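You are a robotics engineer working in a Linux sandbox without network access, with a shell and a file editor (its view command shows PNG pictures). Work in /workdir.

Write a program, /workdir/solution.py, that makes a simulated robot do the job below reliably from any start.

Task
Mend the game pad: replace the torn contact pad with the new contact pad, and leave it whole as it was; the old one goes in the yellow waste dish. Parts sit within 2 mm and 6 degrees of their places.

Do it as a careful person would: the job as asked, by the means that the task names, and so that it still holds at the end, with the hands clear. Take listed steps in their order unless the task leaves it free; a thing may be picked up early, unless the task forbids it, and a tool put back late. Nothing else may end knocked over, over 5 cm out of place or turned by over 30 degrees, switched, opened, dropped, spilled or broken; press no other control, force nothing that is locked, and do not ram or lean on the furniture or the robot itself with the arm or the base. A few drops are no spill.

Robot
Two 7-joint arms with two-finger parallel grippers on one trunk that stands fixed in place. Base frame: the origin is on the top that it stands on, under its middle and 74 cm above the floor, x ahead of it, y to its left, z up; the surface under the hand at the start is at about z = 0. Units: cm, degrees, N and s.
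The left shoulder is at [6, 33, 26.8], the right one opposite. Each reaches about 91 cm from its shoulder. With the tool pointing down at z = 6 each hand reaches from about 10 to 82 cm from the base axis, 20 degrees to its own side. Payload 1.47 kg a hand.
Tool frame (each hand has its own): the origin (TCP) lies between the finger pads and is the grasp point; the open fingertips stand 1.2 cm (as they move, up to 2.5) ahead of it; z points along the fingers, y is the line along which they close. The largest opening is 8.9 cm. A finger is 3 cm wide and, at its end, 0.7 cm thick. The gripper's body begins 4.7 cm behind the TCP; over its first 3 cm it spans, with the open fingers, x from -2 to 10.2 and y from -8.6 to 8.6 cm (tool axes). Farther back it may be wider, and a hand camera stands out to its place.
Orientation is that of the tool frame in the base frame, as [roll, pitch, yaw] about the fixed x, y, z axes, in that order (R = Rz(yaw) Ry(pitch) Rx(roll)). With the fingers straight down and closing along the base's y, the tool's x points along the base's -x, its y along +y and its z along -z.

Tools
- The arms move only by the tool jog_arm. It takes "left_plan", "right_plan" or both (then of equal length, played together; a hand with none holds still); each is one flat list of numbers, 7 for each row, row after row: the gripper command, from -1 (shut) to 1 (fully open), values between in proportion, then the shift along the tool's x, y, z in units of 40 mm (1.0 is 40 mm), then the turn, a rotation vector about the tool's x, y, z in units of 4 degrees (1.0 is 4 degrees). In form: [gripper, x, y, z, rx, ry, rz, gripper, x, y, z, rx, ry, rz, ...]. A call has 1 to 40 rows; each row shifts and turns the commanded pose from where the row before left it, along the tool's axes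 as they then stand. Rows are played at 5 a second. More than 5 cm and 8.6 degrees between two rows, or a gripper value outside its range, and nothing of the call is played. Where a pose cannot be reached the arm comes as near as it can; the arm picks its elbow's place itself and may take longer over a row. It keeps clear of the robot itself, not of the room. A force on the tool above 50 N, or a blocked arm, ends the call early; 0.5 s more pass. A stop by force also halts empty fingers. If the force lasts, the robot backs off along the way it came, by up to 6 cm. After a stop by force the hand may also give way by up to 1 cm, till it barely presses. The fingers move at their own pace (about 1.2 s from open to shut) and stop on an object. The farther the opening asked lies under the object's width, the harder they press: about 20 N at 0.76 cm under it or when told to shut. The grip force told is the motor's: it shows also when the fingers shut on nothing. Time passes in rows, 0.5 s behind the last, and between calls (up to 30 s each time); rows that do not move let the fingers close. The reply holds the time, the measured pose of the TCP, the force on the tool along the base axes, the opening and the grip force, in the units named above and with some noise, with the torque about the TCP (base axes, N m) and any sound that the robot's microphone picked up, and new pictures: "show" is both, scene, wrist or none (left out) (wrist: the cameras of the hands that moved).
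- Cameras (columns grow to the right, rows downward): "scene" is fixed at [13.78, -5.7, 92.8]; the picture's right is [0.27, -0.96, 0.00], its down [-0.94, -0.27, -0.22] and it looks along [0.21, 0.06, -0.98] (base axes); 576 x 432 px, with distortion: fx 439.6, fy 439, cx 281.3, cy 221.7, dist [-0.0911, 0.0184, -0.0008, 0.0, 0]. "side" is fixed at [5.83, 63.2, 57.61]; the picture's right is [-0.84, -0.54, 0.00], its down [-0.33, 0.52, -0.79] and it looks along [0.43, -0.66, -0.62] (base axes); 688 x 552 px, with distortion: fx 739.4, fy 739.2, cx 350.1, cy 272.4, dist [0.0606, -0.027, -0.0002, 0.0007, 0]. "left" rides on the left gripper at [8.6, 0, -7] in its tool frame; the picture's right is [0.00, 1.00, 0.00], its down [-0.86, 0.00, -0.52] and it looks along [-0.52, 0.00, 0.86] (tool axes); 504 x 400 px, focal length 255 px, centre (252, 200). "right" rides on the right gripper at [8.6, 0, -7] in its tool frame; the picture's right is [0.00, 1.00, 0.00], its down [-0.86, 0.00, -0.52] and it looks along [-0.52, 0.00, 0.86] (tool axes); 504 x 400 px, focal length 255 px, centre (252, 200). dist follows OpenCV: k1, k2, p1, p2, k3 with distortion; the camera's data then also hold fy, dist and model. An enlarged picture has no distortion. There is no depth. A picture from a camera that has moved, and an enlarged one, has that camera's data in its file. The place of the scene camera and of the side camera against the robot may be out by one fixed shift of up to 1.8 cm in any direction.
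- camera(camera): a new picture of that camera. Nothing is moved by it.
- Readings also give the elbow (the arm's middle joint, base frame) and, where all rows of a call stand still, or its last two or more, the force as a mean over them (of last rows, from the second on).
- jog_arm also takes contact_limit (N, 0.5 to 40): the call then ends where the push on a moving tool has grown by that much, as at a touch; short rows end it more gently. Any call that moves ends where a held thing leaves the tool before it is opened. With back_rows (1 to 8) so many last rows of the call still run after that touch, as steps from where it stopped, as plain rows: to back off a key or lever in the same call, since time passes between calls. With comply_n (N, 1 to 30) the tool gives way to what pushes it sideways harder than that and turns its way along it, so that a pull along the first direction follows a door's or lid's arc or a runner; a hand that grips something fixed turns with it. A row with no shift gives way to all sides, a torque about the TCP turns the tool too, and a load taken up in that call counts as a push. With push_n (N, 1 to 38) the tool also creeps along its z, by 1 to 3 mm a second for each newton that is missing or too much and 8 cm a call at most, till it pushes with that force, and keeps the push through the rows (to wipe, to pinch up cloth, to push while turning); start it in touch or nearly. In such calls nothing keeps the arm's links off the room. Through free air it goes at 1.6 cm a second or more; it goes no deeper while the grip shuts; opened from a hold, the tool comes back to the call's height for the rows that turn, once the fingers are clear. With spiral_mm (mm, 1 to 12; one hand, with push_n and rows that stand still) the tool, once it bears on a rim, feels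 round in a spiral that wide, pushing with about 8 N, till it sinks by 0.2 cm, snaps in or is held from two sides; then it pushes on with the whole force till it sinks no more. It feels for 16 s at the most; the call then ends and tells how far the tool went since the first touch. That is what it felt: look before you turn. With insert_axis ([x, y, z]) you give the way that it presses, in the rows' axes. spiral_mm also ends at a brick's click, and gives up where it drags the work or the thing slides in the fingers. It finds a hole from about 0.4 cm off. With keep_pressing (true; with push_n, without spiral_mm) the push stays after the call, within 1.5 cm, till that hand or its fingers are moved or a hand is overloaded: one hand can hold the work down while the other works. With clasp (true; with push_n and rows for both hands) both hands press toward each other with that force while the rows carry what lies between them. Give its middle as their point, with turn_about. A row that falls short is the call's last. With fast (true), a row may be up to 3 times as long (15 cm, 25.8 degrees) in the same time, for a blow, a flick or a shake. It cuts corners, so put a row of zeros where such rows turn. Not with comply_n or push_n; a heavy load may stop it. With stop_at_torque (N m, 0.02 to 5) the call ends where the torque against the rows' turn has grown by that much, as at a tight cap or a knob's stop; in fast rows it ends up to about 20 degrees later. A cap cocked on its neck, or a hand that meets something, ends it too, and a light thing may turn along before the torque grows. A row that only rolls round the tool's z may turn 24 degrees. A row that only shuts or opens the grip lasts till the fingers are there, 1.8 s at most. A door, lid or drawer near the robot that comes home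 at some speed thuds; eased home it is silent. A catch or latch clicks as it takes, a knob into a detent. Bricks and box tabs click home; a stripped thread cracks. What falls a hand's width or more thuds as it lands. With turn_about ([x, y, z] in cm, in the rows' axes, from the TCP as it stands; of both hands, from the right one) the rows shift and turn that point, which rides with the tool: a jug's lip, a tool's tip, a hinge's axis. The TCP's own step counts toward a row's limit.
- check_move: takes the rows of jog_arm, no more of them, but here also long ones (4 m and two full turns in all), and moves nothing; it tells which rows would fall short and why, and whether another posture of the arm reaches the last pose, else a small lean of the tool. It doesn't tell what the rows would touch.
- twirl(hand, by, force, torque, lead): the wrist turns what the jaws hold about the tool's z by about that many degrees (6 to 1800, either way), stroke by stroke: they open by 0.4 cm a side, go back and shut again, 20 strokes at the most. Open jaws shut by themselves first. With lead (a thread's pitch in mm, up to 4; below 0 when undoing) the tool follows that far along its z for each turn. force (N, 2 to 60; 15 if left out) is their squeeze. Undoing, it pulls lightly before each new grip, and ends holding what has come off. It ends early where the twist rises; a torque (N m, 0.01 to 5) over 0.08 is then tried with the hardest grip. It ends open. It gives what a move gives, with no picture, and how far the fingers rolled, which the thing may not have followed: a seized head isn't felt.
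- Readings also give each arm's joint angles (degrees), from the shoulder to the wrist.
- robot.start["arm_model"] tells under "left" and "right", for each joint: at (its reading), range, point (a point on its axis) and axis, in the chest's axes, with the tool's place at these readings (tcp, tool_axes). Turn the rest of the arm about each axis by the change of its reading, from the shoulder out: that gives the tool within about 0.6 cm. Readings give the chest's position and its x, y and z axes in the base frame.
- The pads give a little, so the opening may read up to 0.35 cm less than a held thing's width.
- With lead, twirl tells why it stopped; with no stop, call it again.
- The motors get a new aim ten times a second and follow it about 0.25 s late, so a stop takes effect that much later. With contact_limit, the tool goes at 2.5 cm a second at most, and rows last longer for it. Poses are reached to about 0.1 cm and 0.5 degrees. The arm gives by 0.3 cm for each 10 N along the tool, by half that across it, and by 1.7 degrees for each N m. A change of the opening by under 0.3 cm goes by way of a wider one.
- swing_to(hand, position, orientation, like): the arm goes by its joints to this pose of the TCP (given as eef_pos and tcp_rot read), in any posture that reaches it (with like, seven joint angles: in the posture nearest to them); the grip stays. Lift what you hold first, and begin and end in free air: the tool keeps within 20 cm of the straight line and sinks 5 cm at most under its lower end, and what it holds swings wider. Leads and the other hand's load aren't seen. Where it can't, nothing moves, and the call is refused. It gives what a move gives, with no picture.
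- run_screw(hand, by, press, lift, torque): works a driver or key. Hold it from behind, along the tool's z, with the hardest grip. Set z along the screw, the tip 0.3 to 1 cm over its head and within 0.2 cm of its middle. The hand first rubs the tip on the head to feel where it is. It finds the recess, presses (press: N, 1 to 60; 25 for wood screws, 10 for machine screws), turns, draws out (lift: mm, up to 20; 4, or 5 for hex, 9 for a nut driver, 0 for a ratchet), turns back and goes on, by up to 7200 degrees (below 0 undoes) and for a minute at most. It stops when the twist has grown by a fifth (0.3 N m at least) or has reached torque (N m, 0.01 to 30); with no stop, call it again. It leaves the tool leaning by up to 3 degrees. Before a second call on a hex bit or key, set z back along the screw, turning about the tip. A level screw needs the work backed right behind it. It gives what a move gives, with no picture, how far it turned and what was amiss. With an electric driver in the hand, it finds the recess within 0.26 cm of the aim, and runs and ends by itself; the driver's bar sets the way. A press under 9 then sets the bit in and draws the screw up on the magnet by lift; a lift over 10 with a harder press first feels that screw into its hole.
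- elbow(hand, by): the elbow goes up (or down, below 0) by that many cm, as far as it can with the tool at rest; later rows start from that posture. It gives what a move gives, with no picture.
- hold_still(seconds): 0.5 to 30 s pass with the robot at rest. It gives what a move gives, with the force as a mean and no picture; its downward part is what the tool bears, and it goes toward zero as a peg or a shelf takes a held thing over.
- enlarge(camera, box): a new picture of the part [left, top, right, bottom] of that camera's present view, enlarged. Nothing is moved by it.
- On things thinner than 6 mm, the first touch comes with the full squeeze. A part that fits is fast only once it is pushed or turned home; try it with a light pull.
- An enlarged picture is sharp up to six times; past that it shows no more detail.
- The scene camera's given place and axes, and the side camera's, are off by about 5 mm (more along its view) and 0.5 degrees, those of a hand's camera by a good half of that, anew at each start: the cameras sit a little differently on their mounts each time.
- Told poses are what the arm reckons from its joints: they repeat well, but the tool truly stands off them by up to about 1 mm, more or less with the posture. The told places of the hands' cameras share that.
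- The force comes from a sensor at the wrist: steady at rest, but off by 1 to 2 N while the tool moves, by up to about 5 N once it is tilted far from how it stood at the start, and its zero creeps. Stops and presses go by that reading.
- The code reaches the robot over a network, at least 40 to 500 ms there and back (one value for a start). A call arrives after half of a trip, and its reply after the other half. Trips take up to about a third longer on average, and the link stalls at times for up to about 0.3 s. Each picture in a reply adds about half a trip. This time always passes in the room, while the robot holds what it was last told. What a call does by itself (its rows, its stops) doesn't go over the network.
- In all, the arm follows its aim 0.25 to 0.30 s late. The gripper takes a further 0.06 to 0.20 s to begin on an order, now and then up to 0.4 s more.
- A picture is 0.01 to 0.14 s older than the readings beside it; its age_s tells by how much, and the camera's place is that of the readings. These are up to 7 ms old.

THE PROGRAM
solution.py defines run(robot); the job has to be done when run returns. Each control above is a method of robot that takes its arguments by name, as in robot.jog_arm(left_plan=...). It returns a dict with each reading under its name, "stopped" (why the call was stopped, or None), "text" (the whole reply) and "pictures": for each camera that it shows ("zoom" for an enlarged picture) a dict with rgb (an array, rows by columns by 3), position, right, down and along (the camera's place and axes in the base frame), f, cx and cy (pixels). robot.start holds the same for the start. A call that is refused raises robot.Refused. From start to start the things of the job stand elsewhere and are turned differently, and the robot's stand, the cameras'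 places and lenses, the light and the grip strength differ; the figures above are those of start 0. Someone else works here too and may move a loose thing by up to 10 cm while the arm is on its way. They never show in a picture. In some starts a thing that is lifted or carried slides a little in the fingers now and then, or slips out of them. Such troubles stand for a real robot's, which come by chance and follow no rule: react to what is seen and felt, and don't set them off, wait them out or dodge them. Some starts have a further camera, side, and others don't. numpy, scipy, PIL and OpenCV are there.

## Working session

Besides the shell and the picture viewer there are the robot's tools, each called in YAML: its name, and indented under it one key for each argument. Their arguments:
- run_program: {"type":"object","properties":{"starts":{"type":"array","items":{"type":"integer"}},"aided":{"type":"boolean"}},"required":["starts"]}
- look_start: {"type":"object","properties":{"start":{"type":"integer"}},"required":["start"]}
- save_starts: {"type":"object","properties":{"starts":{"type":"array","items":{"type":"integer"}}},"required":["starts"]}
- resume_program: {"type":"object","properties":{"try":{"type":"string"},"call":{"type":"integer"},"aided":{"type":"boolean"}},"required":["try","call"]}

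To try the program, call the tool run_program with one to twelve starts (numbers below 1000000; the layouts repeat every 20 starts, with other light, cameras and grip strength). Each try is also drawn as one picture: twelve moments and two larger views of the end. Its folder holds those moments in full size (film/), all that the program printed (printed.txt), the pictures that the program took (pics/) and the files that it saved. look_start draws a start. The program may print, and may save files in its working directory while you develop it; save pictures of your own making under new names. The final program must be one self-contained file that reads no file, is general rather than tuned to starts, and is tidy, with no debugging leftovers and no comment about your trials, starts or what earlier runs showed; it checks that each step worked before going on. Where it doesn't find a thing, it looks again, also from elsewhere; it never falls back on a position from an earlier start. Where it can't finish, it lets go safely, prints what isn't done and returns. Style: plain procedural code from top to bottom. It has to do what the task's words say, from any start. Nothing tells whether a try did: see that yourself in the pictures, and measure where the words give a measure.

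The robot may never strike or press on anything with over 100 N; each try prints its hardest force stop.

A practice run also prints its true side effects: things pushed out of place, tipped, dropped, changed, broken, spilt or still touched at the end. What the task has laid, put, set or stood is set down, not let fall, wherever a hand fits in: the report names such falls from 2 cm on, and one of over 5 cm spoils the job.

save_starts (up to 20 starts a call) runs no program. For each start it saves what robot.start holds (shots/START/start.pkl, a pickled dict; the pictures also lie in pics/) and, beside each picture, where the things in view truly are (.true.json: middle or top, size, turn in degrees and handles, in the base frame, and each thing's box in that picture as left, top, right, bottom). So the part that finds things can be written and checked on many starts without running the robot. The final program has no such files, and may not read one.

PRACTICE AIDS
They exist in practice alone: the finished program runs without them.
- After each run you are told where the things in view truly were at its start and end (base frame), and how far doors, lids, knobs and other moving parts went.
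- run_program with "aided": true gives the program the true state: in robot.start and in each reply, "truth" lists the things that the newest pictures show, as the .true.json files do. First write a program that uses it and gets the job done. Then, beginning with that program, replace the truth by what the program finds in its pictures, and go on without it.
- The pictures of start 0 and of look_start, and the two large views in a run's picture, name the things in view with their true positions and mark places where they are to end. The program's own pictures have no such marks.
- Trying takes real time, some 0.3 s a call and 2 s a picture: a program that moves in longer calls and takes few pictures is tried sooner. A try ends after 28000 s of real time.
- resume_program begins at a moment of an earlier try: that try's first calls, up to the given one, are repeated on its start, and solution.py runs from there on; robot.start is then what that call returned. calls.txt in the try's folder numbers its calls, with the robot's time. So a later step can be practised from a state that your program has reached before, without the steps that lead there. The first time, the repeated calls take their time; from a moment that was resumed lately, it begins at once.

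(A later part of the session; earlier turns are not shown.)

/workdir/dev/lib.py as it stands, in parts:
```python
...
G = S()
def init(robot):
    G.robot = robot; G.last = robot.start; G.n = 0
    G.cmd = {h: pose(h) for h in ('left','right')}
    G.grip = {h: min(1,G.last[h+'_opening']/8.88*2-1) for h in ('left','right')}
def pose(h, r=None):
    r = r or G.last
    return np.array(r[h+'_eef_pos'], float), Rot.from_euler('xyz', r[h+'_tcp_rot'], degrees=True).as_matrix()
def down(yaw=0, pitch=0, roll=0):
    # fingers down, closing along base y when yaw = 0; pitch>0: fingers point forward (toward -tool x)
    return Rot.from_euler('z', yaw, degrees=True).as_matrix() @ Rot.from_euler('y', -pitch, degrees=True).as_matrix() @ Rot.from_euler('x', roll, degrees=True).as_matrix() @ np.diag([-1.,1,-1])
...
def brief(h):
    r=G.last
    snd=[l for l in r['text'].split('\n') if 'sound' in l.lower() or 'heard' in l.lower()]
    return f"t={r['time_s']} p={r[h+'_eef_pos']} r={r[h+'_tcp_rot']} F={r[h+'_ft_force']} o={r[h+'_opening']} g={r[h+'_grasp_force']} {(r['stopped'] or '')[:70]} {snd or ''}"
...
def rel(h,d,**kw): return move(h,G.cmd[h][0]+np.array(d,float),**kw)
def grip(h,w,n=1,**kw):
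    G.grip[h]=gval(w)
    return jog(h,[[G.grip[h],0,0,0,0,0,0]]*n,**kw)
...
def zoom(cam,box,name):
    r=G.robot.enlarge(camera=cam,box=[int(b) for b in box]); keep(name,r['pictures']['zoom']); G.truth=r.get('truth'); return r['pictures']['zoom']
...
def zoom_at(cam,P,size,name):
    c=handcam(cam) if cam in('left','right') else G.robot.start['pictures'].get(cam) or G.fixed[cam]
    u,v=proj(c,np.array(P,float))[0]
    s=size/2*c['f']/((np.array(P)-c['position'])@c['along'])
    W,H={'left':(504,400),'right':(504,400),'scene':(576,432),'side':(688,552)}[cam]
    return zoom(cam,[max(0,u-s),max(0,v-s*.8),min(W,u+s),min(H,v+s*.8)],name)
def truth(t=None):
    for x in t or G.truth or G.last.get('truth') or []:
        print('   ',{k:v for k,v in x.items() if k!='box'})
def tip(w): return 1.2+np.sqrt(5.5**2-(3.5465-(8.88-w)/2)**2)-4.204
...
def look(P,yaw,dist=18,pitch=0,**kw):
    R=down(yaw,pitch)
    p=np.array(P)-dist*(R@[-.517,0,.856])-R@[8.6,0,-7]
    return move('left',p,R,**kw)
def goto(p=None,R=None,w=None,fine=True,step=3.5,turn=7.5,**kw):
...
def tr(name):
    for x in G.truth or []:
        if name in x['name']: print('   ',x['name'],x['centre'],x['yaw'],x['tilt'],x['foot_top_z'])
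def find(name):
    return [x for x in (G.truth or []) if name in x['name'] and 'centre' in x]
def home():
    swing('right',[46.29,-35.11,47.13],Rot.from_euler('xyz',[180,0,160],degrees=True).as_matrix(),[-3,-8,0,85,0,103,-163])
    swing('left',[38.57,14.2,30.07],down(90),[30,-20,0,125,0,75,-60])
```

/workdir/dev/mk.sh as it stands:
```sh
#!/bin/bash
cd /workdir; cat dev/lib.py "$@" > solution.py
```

```bash
cd /workdir; cat dev/e6.py dev/e7.py dev/e8.py 2>/dev/null | head -220; cat dev/mont.py; cat shots/0/pics/*scene*.true.json | head -60
```

```text
O=np.array([37.0,6.0])
def pick(n,p,R,w,wo):
    print('== pick',n)
    goto([*pose('left')[0][:2],10],fine=False)
    goto([p[0],p[1],9],R,w=wo,fine=False)
    zoom('left',[126,80,378,280],n+'_a')
    goto(p,step=1,contact_limit=4)
    grip('left',w-.45,n=1)
    rel('left',[0,0,.4],hold=1)
    goto([p[0],p[1],9],step=1,fine=False)
    zoom('left',[126,150,378,350],n+'_b')
def put(n,p,yaw,wo,tn,up=1.3):
    print('== put',n)
    goto([p[0],p[1],9],down(yaw),fine=False)
    goto([p[0],p[1],p[2]+up],step=1)
    zoom('left',[126,150,378,350],n+'_c'); tr(tn)
    rel('left',[0,0,-up-.3],contact_limit=3,step=.15)
    zoom('left',[126,150,378,350],n+'_d'); tr(tn)
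    for i in range(2): rel('left',[0,0,-.1],hold=2)
    grip('left',wo,n=1)
    rel('left',[0,0,5],step=1.5)
    zoom('left',[126,80,378,280],n+'_e'); tr(tn)
def run(robot):
    init(robot)
    goto([37,10.4,12],down(0),fine=False)
    pick('torn',[37,10.4,2.5+tip(2.8)],down(0),2.8,3.4)
    goto([30.5,-11.3,9],down(22),fine=False)
    goto([30.5,-11.3,4.2],fine=False)
    rel('left',[0,0,-1.5],contact_limit=2,step=.15)
    grip('left',3.6); rel('left',[0,0,6],step=1.5); zoom('left',[126,80,378,280],'dish'); tr('torn')
    look([37,6,3.5],0,18,-31,w=8.8); zoom_at('left',[36,6,3.5],15,'empty');zoom_at('left',[37,10.4,2.5],6,'seat')
    goto(R=down(0),fine=False)
    pick('new',[50.4,-9.7,.3+tip(2.8)],down(4),2.8,4.2)
    put('new',[37,10.4,2.5+tip(2.8)],0,3.4,'new')
    pick('board',[37.9,29.4,1.2-.15+tip(3.6)],down(90),3.6,4.6)
    put('board',[37,6,2.75+tip(3.6)],90,4.3,'board',1.6)
    pick('frame',[22,1,.15+tip(3.6)],down(90),3.6,4.6)
    put('frame',[37,6,3.25+tip(3.6)],90,4.3,'frame')
    pick('motL',[30.05,21.5,1.0+tip(1.6)],down(0),1.6,2.8)
    put('motL',[32.9,11.3,2.8+tip(1.6)],0,2.4,'motor')
    pick('motR',[24.05,11.96,.6+tip(1.6)],down(0),1.6,2.8)
    put('motR',[32.9,.7,2.8+tip(1.6)],0,2.4,'motor')
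    pick('keyL',[45.05,15.43,.95+tip(2.4)],down(0),2.4,3.5)
    put('keyL',[40.5,9.8,3.15+tip(2.4)],0,3.1,'shoulder')
    pick('keyR',[45.02,7.95,.95+tip(2.4)],down(0),2.4,3.5)
    put('keyR',[40.5,2.2,3.15+tip(2.4)],0,3.1,'shoulder')
    R=down(89,17); pick('cell',np.array([44,19.8,.75])-(R[:,2]*(tip(3.2)-.1)),R,3.2,4.4)
    put('cell',[37,6,3.9+tip(3.2)],90,4,'cell')
    pick('rear',[47.55,31.09,3.25],down(90),4.6,6.5)
    put('rear',[37.05,6,5.45],90,6.2,'rear',2)
    look([36,6,3.5],0,22,25,w=8.8); zoom_at('left',[36,6,3.5],18,'end');truth()
def run(robot):
    init(robot)
    swing('right',[46.29,-35.11,47.13],Rot.from_euler('xyz',[180,0,160],degrees=True).as_matrix(),[-3,-8,0,85,0,103,-163])
    c=robot.start['pictures']['side']
    P=c['position']+62*c['along']+c['down']*-8
    v=P-c['position']; v/=np.linalg.norm(v)
    y=-c['right']; z=np.cross(v,y)
    if z[2]>0: y=-y; z=-z
    R=np.stack([v,y,z],1)
    print(P,R)
    swing('left',P,R,[30,-20,0,125,0,75,30])
    for w in (3.4,8.8,0):
        grip('left',w,n=2)
        zoom_at('side',P-1.5*z,12,f'f{w}')
    grip('left',3.4,n=2)
    zoom_at('side',P-8*z,40,f'body')
    move('left',R=R@Rot.from_euler('z',-90,degrees=True).as_matrix())
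    zoom_at('side',P-1.5*z,12,f'fs')
    zoom_at('side',P-8*z,40,f'bodys')
O=np.array([37.0,6.0])
def pick(n,p,R,w,wo):
    print('== pick',n)
    goto([*pose('left')[0][:2],9],fine=False,quiet=True)
    goto([p[0],p[1],9],R,w=wo,fine=False,quiet=True)
    goto([p[0],p[1],p[2]+1.2],step=1,quiet=True)
    r=rel('left',[0,0,-1.2],step=.3,contact_limit=4)
    grip('left',w-.45,n=1)
    rel('left',[0,0,.4],hold=1)
    goto([p[0],p[1],9],step=1,fine=False)
    zoom('left',[126,150,378,350],n+'_b')
def put(n,p,yaw,wo,tn,up=1.3):
    print('== put',n,p)
    goto([p[0],p[1],9],down(yaw),fine=False,quiet=True)
    goto([p[0],p[1],p[2]+up],step=1)
    rel('left',[0,0,-up-.3],contact_limit=3,step=.15)
    zoom('left',[126,150,378,350],n+'_d'); tr(tn)
    for i in range(2): rel('left',[0,0,-.1],hold=2)
    grip('left',wo,n=1)
    rel('left',[0,0,5],step=1.5)
    zoom('left',[126,80,378,280],n+'_e'); tr(tn)
def run(robot):
    init(robot)
    goto([37,10.4,12],down(90),fine=False)
    pick('torn',[36.97,10.4,2.47+tip(2.8)],down(90),2.8,3.15)
    goto([30.5,-11.3,9],down(22),fine=False)
    goto([30.5,-11.3,4.2],fine=False)
    rel('left',[0,0,-1.5],contact_limit=2,step=.15)
    grip('left',3.6); rel('left',[0,0,6],step=1.5); zoom('left',[126,80,378,280],'dish'); tr('torn')
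    look([37,6,3.5],0,18,-31,w=8.8); zoom_at('left',[36,6,3.5],15,'empty');zoom_at('left',[37,10.4,2.5],6,'seat')
    goto(R=down(0),fine=False)
    pick('new',[50.4,-9.7,.3+tip(2.8)],down(94),2.8,4.2)
    put('new',[37,10.4,2.5+tip(2.8)],90,3.15,'new')
    pick('board',[37.9,29.4,1.2-.15+tip(3.6)],down(90),3.6,4.6)
    put('boardflat',[20,18,tip(3.6)+.1],90,4.6,'board')
    pick('boardflat',[20,18,tip(3.6)+.0],down(90),3.6,4.6); tr('board')
    print(robot.check_move(left_plan=[float(x) for r in rows_to(*pose('left'),np.array([27.9,34.5,3.4]),down(90),0) for x in r])['text'])
import sys,cv2,numpy as np
# mont.py out cols width [-r] files...
out,cols,w=sys.argv[1],int(sys.argv[2]),int(sys.argv[3]); fs=sys.argv[4:]
rot=fs[0]=='-r'
if rot: fs=fs[1:]
ims=[]
for f in fs:
    i=cv2.imread(f)
    if rot: i=i[::-1,::-1].copy()
    i=cv2.resize(i,(w,int(i.shape[0]*w/i.shape[1])),interpolation=cv2.INTER_AREA if w<i.shape[1] else cv2.INTER_CUBIC)
    cv2.putText(i,'/'.join(f.split('/')[-2:])[:-4],(3,14),0,0.45,(0,255,255),1); ims.append(i)
h=max(i.shape[0] for i in ims)
ims=[np.pad(i,((0,h-i.shape[0]),(0,0),(0,0))) for i in ims]
while len(ims)%cols: ims.append(ims[0]*0)
cv2.imwrite(out,np.vstack([np.hstack(ims[k:k+cols]) for k in range(0,len(ims),cols)]))
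{"time_s": 0.0, "things": [{"name": "new contact pad", "centre": [50.4, -9.7, 0.3], "size": [2.8, 2.8, 0.6], "yaw": -86.0, "tilt": 0, "foot_top_z": [0.0, 0.6], "box": [335, 154, 349, 168]}, {"name": "game pad front shell", "centre": [35.2, 6.0, 2.9], "size": [15.0, 8.7, 2.4], "yaw": -90.0, "tilt": 0, "foot_top_z": [1.8, 4.1], "box": [217, 202, 288, 230]}, {"name": "shoulder key", "centre": [39.1, 9.8, 3.1], "size": [2.4, 2.3, 1.8], "yaw": -90.0, "tilt": 0, "foot_top_z": [2.2, 4.0], "box": [237, 173, 248, 179]}, {"name": "shoulder key", "centre": [39.1, 2.2, 3.1], "size": [2.4, 2.3, 1.8], "yaw": -90.0, "tilt": 0, "foot_top_z": [2.2, 4.0], "box": [271, 182, 282, 188]}, {"name": "game pad rear shell", "centre": [35.2, 6.0, 3.7], "size": [15.0, 8.7, 2.1], "yaw": -90.0, "tilt": 0, "foot_top_z": [2.6, 4.7], "box": [215, 174, 291, 230]}, {"name": "yellow waste dish", "top": [30.5, -11.3, 0.4], "size": [10.0, 8.0], "yaw": 22.0}, {"name": "waste dish", "centre": [30.5, -11.3, 1.2], "size": [11.0, 9.0, 2.4], "yaw": 22.0, "tilt": 0, "foot_top_z": [0.0, 2.4], "box": [302, 219, 351, 276]}, {"name": "game pad leaflet", "centre": [63.6, 6.0, 13.3], "size": [42.0, 19.3, 26.5], "yaw": -90.0, "tilt": 0, "foot_top_z": [0.0, 26.5], "box": [187, -10, 418, 149]}, {"name": "parts mat", "centre": [37.2, 29.5, 0.6], "size": [19.0, 30.0, 1.2], "yaw": -90.0, "tilt": 0, "foot_top_z": [0.0, 1.2], "box": [93, 115, 213, 244]}]}
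```

View /workdir/start0/pics/000_side.png

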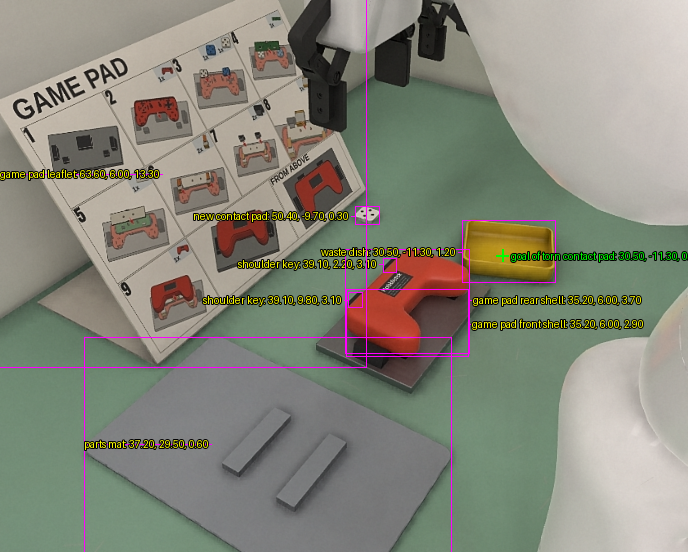

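```bash
cd /workdir; ls runs/003_start0 runs/005_start0 runs/006_start0 runs/009_start0 | grep -v pkl | tr '\n' ' '; cat dev/e4.py dev/e5.py; python dev/mont.py pics/m.png 3 504 runs/005_start0/top_*.png runs/005_start0/near_*.png
```

```text
runs/003_start0: calls.txt film film.png mat.png near_z.png pics pre.png printed.txt solution.py top.png top_z.png y180_z.png y90_z.png  runs/005_start0: calls.txt film film.png near_c.png near_l.png pics printed.txt side_a.png side_l.png solution.py top_c.png top_l.png top_m.png top_z.png y90_c.png y90_k.png y90_m.png  runs/006_start0: bare.png board_0.png board_1.png board_2.png board_3.png board_4.png calls.txt cell_0.png cell_1.png cell_2.png cell_3.png cell_4.png film film.png frame_0.png frame_1.png frame_2.png frame_3.png frame_4.png keyL_0.png keyL_1.png keyL_2.png keyL_3.png keyL_4.png keyR_0.png keyR_1.png keyR_2.png keyR_3.png keyR_4.png motL_0.png motL_1.png motL_2.png motL_3.png motL_4.png motR_0.png motR_1.png motR_2.png motR_3.png motR_4.png noboard.png noframe.png pics printed.txt solution.py torn.png  runs/009_start0: board_b.png boardflat_b.png boardflat_d.png boardflat_e.png calls.txt dish.png empty.png film film.png new_b.png new_d.png new_e.png pics printed.txt seat.png solution.py torn_b.png def run(robot):
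    init(robot)
    G.cmd['left']=(np.array([37.1,6,12]),down(90)); G.grip['left']=gval(4)
    move('left',[47.5,31,12])
    move('left',[47.5,31,4.2])
    r=rel('left',[0,0,-2],contact_limit=3,step=.2)
    grip('left',6.5,n=3)
    rel('left',[0,0,10])
    grip('left',8.88,n=1)
    C=np.array([35.2,6,3.0])
    look(C,0,22,-31); zoom_at('left',C,18,'top_z'); truth()
    look(C+[1.8,0,0],0,17,-31); zoom_at('left',C+[1.8,0,.5],6,'top_c')
    look(C+[2,4.5,0],0,17,-31); zoom_at('left',C+[3,4.3,.5],6,'top_l')
    look(C+[-2,5.3,0],0,17,-31); zoom_at('left',C+[-1.8,5.3,.5],6,'top_m')
    look(C+[0,0,0],0,20,25); zoom_at('left',C+[1.8,0,.5],7,'near_c'); zoom_at('left',C+[-1,5.3,.5],7,'near_l')
    look(C+[0,0,0],90,20,20); zoom_at('left',C+[1.8,0,.5],7,'y90_c'); zoom_at('left',C+[-1,-5.3,.5],7,'y90_m'); zoom_at('left',C+[3.5,-4,.5],7,'y90_k')
    G.fixed={'side':robot.camera(camera='side')['pictures']['side']}
    rel('left',[0,-5,10])
    zoom_at('side',C+[2,4,0],12,'side_l');zoom_at('side',C+[0,0,0],20,'side_a'); truth()
O=np.array([37.0,6.0])
PARTS=dict(
 cell=((0,0),3.9,90,3.2,4.0,3.6,(44,20),'cell'),
 keyL=((3.5,3.8),3.15,0,2.4,3.1,2.2,(45,15.5),'key'),
 keyR=((3.5,-3.8),3.15,0,2.4,3.1,2.2,(45,8),'key'),
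 motL=((-4.1,5.3),2.8,0,1.6,2.4,2.2,(30,21.5),'motor'),
 motR=((-4.1,-5.3),2.8,0,1.6,2.4,2.2,(24,12),'motor'),
 frame=((0,0),3.25,90,3.6,4.3,3.1,(22,1),'frame'),
 board=((0,0),2.75,90,3.6,4.3,2.9,(37.8,29.5),'board'),
)
def take(n):
    d,tz,yaw,w,wo,zb,park,tn=PARTS[n]
    print('==',n)
    p=O+d; z=tz+tip(w)
    goto([*pose('left')[0][:2],10],fine=False)
    goto([*p,9],down(yaw),w=wo)
    goto([*p,z],step=1,contact_limit=4)
    shot('left',n+'_0')
    grip('left',w-.45,n=1)
    zoom('left',[126,150,378,350],n+'_1')
    rel('left',[0,0,.3],hold=1);rel('left',[0,0,.3],hold=1)
    rel('left',[0,0,2.5],step=.7)
    zoom('left',[126,150,378,350],n+'_2'); tr(tn)
    goto([*park,z+3],fine=False)
    goto([*park,z-zb+1.6],fine=False)
    rel('left',[0,0,-2],contact_limit=2,step=.15)
    zoom('left',[126,150,378,350],n+'_3'); tr(tn)
    grip('left',w+1,n=1)
    rel('left',[0,0,5],step=1.5)
    zoom('left',[126,80,378,280],n+'_4'); tr(tn)
def run(robot):
    init(robot)
    goto([35,6,14],down(90),fine=False)
    for n in PARTS: 
        if n=='frame':
            goto([*pose('left')[0][:2],12],fine=False); look([37,6,3.5],0,18,-31,w=8.8); zoom_at('left',[36,6,3.5],15,'noframe')
        if n=='board':
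            goto([*pose('left')[0][:2],12],fine=False); look([37,6,3.5],0,18,-31,w=8.8); zoom_at('left',[36,6,3.5],15,'noboard')
        take(n)
    goto([*pose('left')[0][:2],12],fine=False); look([37,6,3.5],0,18,-31,w=8.8); zoom_at('left',[36,6,3.5],15,'bare'); zoom_at('left',[37,10.4,2.5],6,'torn'); truth()
```

View /workdir/pics/m.png

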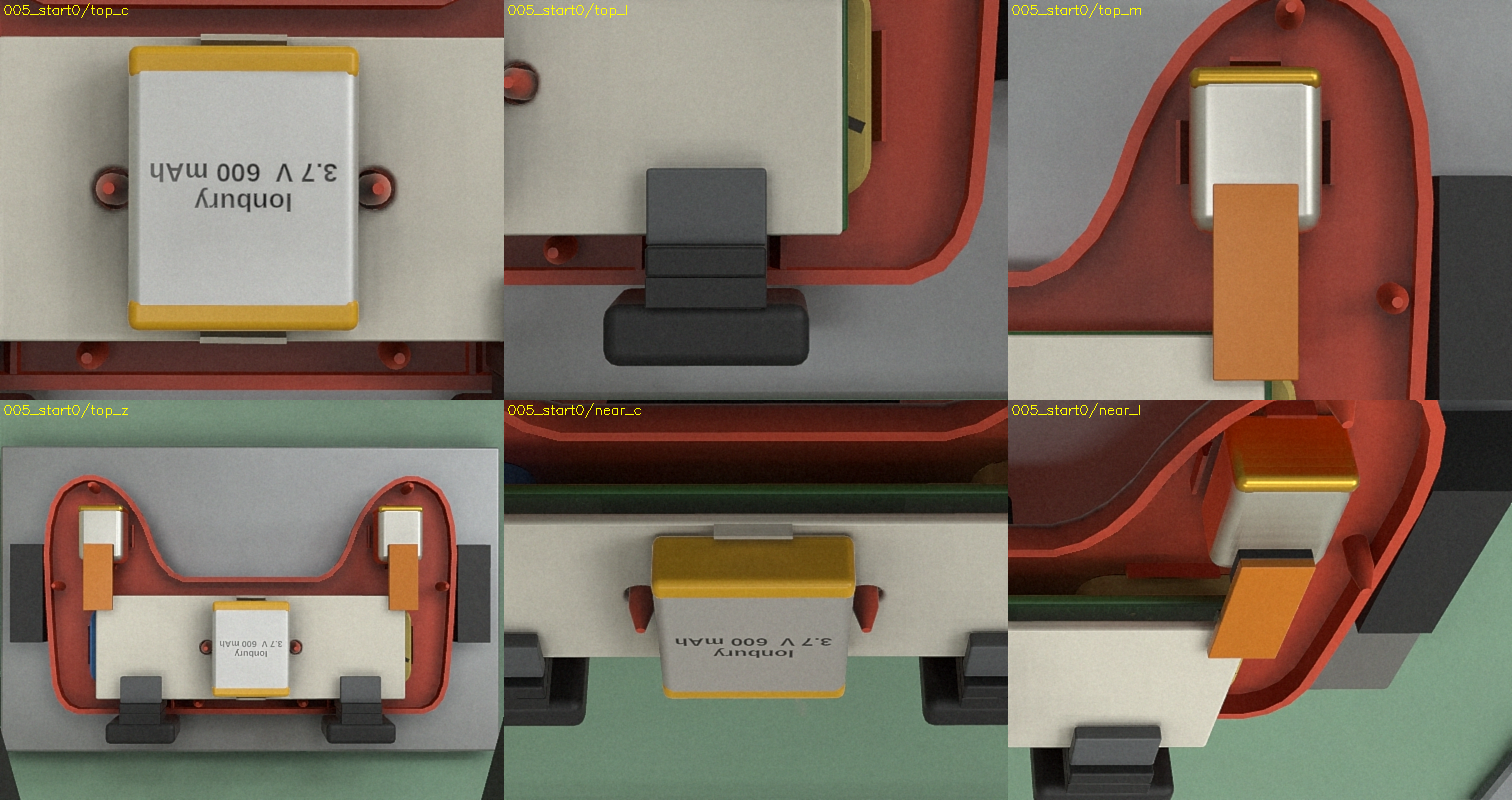

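```bash
cd /workdir; cat > dev/e11.py <<'EOF'
# aided full sequence
PARTS=dict(
 rear=((0.05,0),3.2,90,5.0,6.5,2.6,'rear',.9),
 cell=((0,0),3.85,90,3.2,4.0,3.6,'cell',.6),
 keyL=((3.5,3.8),2.75,0,2.4,3.1,2.2,'key',.6),
 keyR=((3.5,-3.8),2.75,0,2.4,3.1,2.2,'key',.6),
 motL=((-4.1,5.3),2.75,0,1.6,2.4,2.2,'motor',.6),
 motR=((-4.1,-5.3),2.75,0,1.6,2.4,2.2,'motor',.6),
 frame=((0,0),3.15,90,3.6,4.3,3.06,'frame',.6),
 board=((0,0),2.7,90,3.6,4.3,2.9,'board',.6),
)
PARK=dict(rear=(11.5,23.5,.4),cell=(5,16.2,.4),keyL=(10,9,0),keyR=(10,3,0),motL=(-11,7,0),motR=(-11,1,0),frame=(-5.3,23.5,1.2),board=(.9,23.5,1.2))
def snd(): return [l for l in G.last['text'].split('\n') if 'heard' in l]
def P(t): print('  ',t,brief('left'))
def up(z): goto([*pose('left')[0][:2],z],fine=False,quiet=True,step=1.5)
def pick(n,p,yaw,w,wo,sq):
    goto([p[0],p[1],9],down(yaw),w=wo,fine=False,quiet=True)
    goto([p[0],p[1],p[2]+1.6],step=1.5,quiet=True)
    rel('left',[0,0,-1.6],step=.3,contact_limit=4,quiet=True); P('down')
    grip('left',w-sq,n=1,quiet=True); P('grip')
    zoom('left',[106,150,398,382],n+'_g%d'%G.n); G.n+=1
    rel('left',[0,0,.4],hold=1,quiet=True); P('lift')
    up(p[2]+3); P('up')
def put(n,p,yaw,wo,tn,seat):
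    goto([p[0],p[1],max(pose('left')[0][2],p[2]+2.4)],down(yaw),fine=False,quiet=True); P('over')
    goto([p[0],p[1],p[2]+1.6],step=1,quiet=True)
    zoom('left',[106,150,398,382],n+'_h%d'%G.n); G.n+=1; tr(tn)
    rel('left',[0,0,-1.9],contact_limit=3,step=.15,quiet=True); P('touch dz=%.2f'%(pose('left')[0][2]-p[2]))
    if seat:
        for i in range(6):
            rel('left',[0,0,-.08],hold=1,quiet=True); P('push dz=%.2f'%(pose('left')[0][2]-p[2]))
            if G.last['left_ft_force'][2]>seat: break
    grip('left',wo,n=1,quiet=True)
    rel('left',[0,0,3],step=1,quiet=True)
    zoom('left',[106,100,398,332],n+'_e%d'%G.n); G.n+=1; tr(tn)
    up(9)
def run(robot):
    init(robot); home()
    G.truth=robot.camera(camera='left')['truth']+robot.start['truth']
    new=find('new contact')[0]; dish=find('waste dish')[0]; O=np.round(np.array(find('rear shell')[0]['centre'][:2])+[1.8,0])
    print(O,new,dish)
    for n,(d,tz,yaw,w,wo,zb,tn,sq) in PARTS.items():
        print('==',n)
        z=tz+tip(w)
        pick(n,[*(O+d),z],yaw,w,wo,sq)
        k=PARK[n]
        put(n,[*(O+k[:2]),z-zb+k[2]],yaw,wo,tn,0)
    print('== torn')
    pick('torn',[*(O+[-.03,4.4]),2.42+tip(2.8)],90,2.8,3.15,.6)
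    put('torn',[*dish['centre'][:2],.6+tip(2.8)],dish['yaw']%180,3.5,'torn',0)
    print('== new')
    pick('new',[*new['centre'][:2],.2+tip(2.8)],(new['yaw']-45)%90+45,2.8,4,.6)
    up(9)
    put('new',[*(O+[0,4.4]),2.4+tip(2.8)],90,3.15,'new',8)
    for n,(d,tz,yaw,w,wo,zb,tn,sq) in list(PARTS.items())[::-1]:
        print('==',n)
        z=tz+tip(w); k=PARK[n]
        pick(n,[*(O+k[:2]),z-zb+k[2]],yaw,w,wo,sq)
        up(z+2.4)
        put(n,[*(O+d),z],yaw,wo,tn,8 if n!='rear' else 15)
    look([*O,3.5],0,22,25,w=8.8); zoom_at('left',[*O,3.5],18,'end');truth()
EOF
dev/mk.sh dev/e11.py
```

```text
(no output)
```

run_program:
  starts: [0]
  aided: true

```text
start 0: the program ran to its end; ended at 511 s after 338 calls; force stops 0; side effects: none; picture: runs/012_start0/film.png
truly, at the start (base frame, cm): new contact pad middle [50.4, -9.7, 0.3], turned -86.0 degrees; game pad front shell middle [35.2, 6.0, 2.9], turned -90.0 degrees; shoulder key middle [39.1, 9.8, 3.1], turned -90.0 degrees; shoulder key middle [39.1, 2.2, 3.1], turned -90.0 degrees; game pad rear shell middle [35.2, 6.0, 3.7], turned -90.0 degrees; yellow waste dish top [30.5, -11.3, 0.4], turned 22.0 degrees; waste dish middle [30.5, -11.3, 1.2], turned 22.0 degrees; game pad leaflet middle [63.6, 6.0, 13.3], turned -90.0 degrees; parts mat middle [37.2, 29.5, 0.6], turned -90.0 degrees
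truly, at the end (base frame, cm): new contact pad middle [37.0, 10.4, 2.5], turned -90.0 degrees; game pad front shell middle [35.2, 6.0, 2.9], turned -90.0 degrees; shoulder key middle [39.1, 9.8, 3.1], turned -90.0 degrees; shoulder key middle [39.1, 2.2, 3.1], turned -91.0 degrees; pouch cell middle [41.9, 22.8, 0.8], turned -79.0 degrees; game pad rear shell middle [35.2, 6.0, 3.7], turned -90.0 degrees; torn contact pad middle [30.5, -11.3, 0.7], turned -158.0 degrees; yellow waste dish top [30.5, -11.3, 0.4], turned 22.0 degrees; waste dish middle [30.5, -11.3, 1.2], turned 22.0 degrees; parts mat middle [37.2, 29.5, 0.6], turned -90.0 degrees; game pad leaflet middle [63.6, 6.0, 13.3], turned -90.0 degrees
  
   lift t=484.3 p=[48.5, 29.53, 3.65] r=[-179.7, 0.1, -90.1] F=[0.2, -0.2, 0.0] o=5.01 g=17.6  
   up t=485.5 p=[48.48, 29.51, 6.27] r=[180.0, 0.0, -90.1] F=[0.1, -0.1, 0.1] o=5.01 g=17.9  
   over t=489.4 p=[37.27, 5.89, 7.81] r=[179.9, 0.0, -89.9] F=[0.1, -0.4, 0.1] o=5.01 g=17.9  
    game pad rear shell [35.2, 6.1, 5.3] -90.0 0 [4.2, 6.4]
   touch dz=0.01 t=494.4 p=[37.0, 5.97, 5.47] r=[-179.8, 0.1, -89.8] F=[0.2, -2.5, -2.1] o=5.01 g=18.0 stopped in row 12 (left hand): the force on the tool changed by as muc ['heard: snap']
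   push dz=0.01 t=495.7 p=[37.0, 5.97, 5.47] r=[-179.8, 0.1, -89.8] F=[-0.1, -2.5, -2.2] o=5.01 g=18.0  
   push dz=0.01 t=497.0 p=[37.0, 5.97, 5.47] r=[-179.8, 0.1, -89.8] F=[-1.7, -3.6, 0.0] o=5.01 g=17.7  
   push dz=0.01 t=498.3 p=[37.0, 5.97, 5.47] r=[-179.8, 0.1, -89.8] F=[-2.9, -2.7, 2.6] o=5.01 g=18.5  
   push dz=0.01 t=499.6 p=[37.0, 5.97, 5.47] r=[-179.8, 0.1, -89.8] F=[-3.8, -1.9, 4.9] o=5.01 g=17.4  
   push dz=0.00 t=500.9 p=[37.0, 5.97, 5.46] r=[-179.8, 0.0, -89.9] F=[-4.6, -1.1, 7.4] o=5.01 g=17.7  
   push dz=0.00 t=502.2 p=[37.01, 5.97, 5.46] r=[-179.9, 0.0, -89.9] F=[-5.4, -0.6, 9.8] o=5.01 g=17.6  
    game pad rear shell [35.2, 6.0, 3.7] -90.0 0 [2.6, 4.7]
t=510.7 p=[29.46, 5.98, 12.99] r=[180.0, 25.0, 179.9] F=[0.3, 0.2, 0.6] o=8.76 g=0.0  
    {'name': 'new contact pad', 'centre': [37.0, 10.4, 2.5], 'size': [2.8, 2.8, 0.6], 'yaw': -90.0, 'tilt': 0, 'foot_top_z': [2.2, 2.8]}
    {'name': 'game pad front shell', 'centre': [35.2, 6.0, 2.9], 'size': [15.0, 8.7, 2.4], 'yaw': -90.0, 'tilt': 0, 'foot_top_z': [1.8, 4.1]}
    {'name': 'shoulder key', 'centre': [39.1, 9.8, 3.1], 'size': [2.4, 2.3, 1.8], 'yaw': -90.0, 'tilt': 0, 'foot_top_z': [2.2, 4.0]}
    {'name': 'shoulder key', 'centre': [39.1, 2.2, 3.1], 'size': [2.4, 2.3, 1.8], 'yaw': -91.0, 'tilt': 0, 'foot_top_z': [2.2, 4.0]}
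    {'name': 'game pad rear shell', 'centre': [35.2, 6.0, 3.7], 'size': [15.0, 8.7, 2.1], 'yaw': -90.0, 'tilt': 0, 'foot_top_z': [2.6, 4.7]}
    {'name': 'yellow waste dish', 'top': [30.5, -11.3, 0.4], 'size': [10.0, 8.0], 'yaw': 22.0}
    {'name': 'waste dish', 'centre': [30.5, -11.3, 1.2], 'size': [11.0, 9.0, 2.4], 'yaw': 22.0, 'tilt': 0, 'foot_top_z': [0.0, 2.4]}
    {'name': 'parts mat', 'centre': [37.2, 29.5, 0.6], 'size': [19.0, 30.0, 1.2], 'yaw': -90.0, 'tilt': 0, 'foot_top_z': [0.0, 1.2]}
    {'name': 'game pad leaflet', 'centre': [63.6, 6.0, 13.3], 'size': [42.0, 19.3, 26.5], 'yaw': -90.0, 'tilt': 0, 'foot_top_z': [0.0, 26.5]}
```

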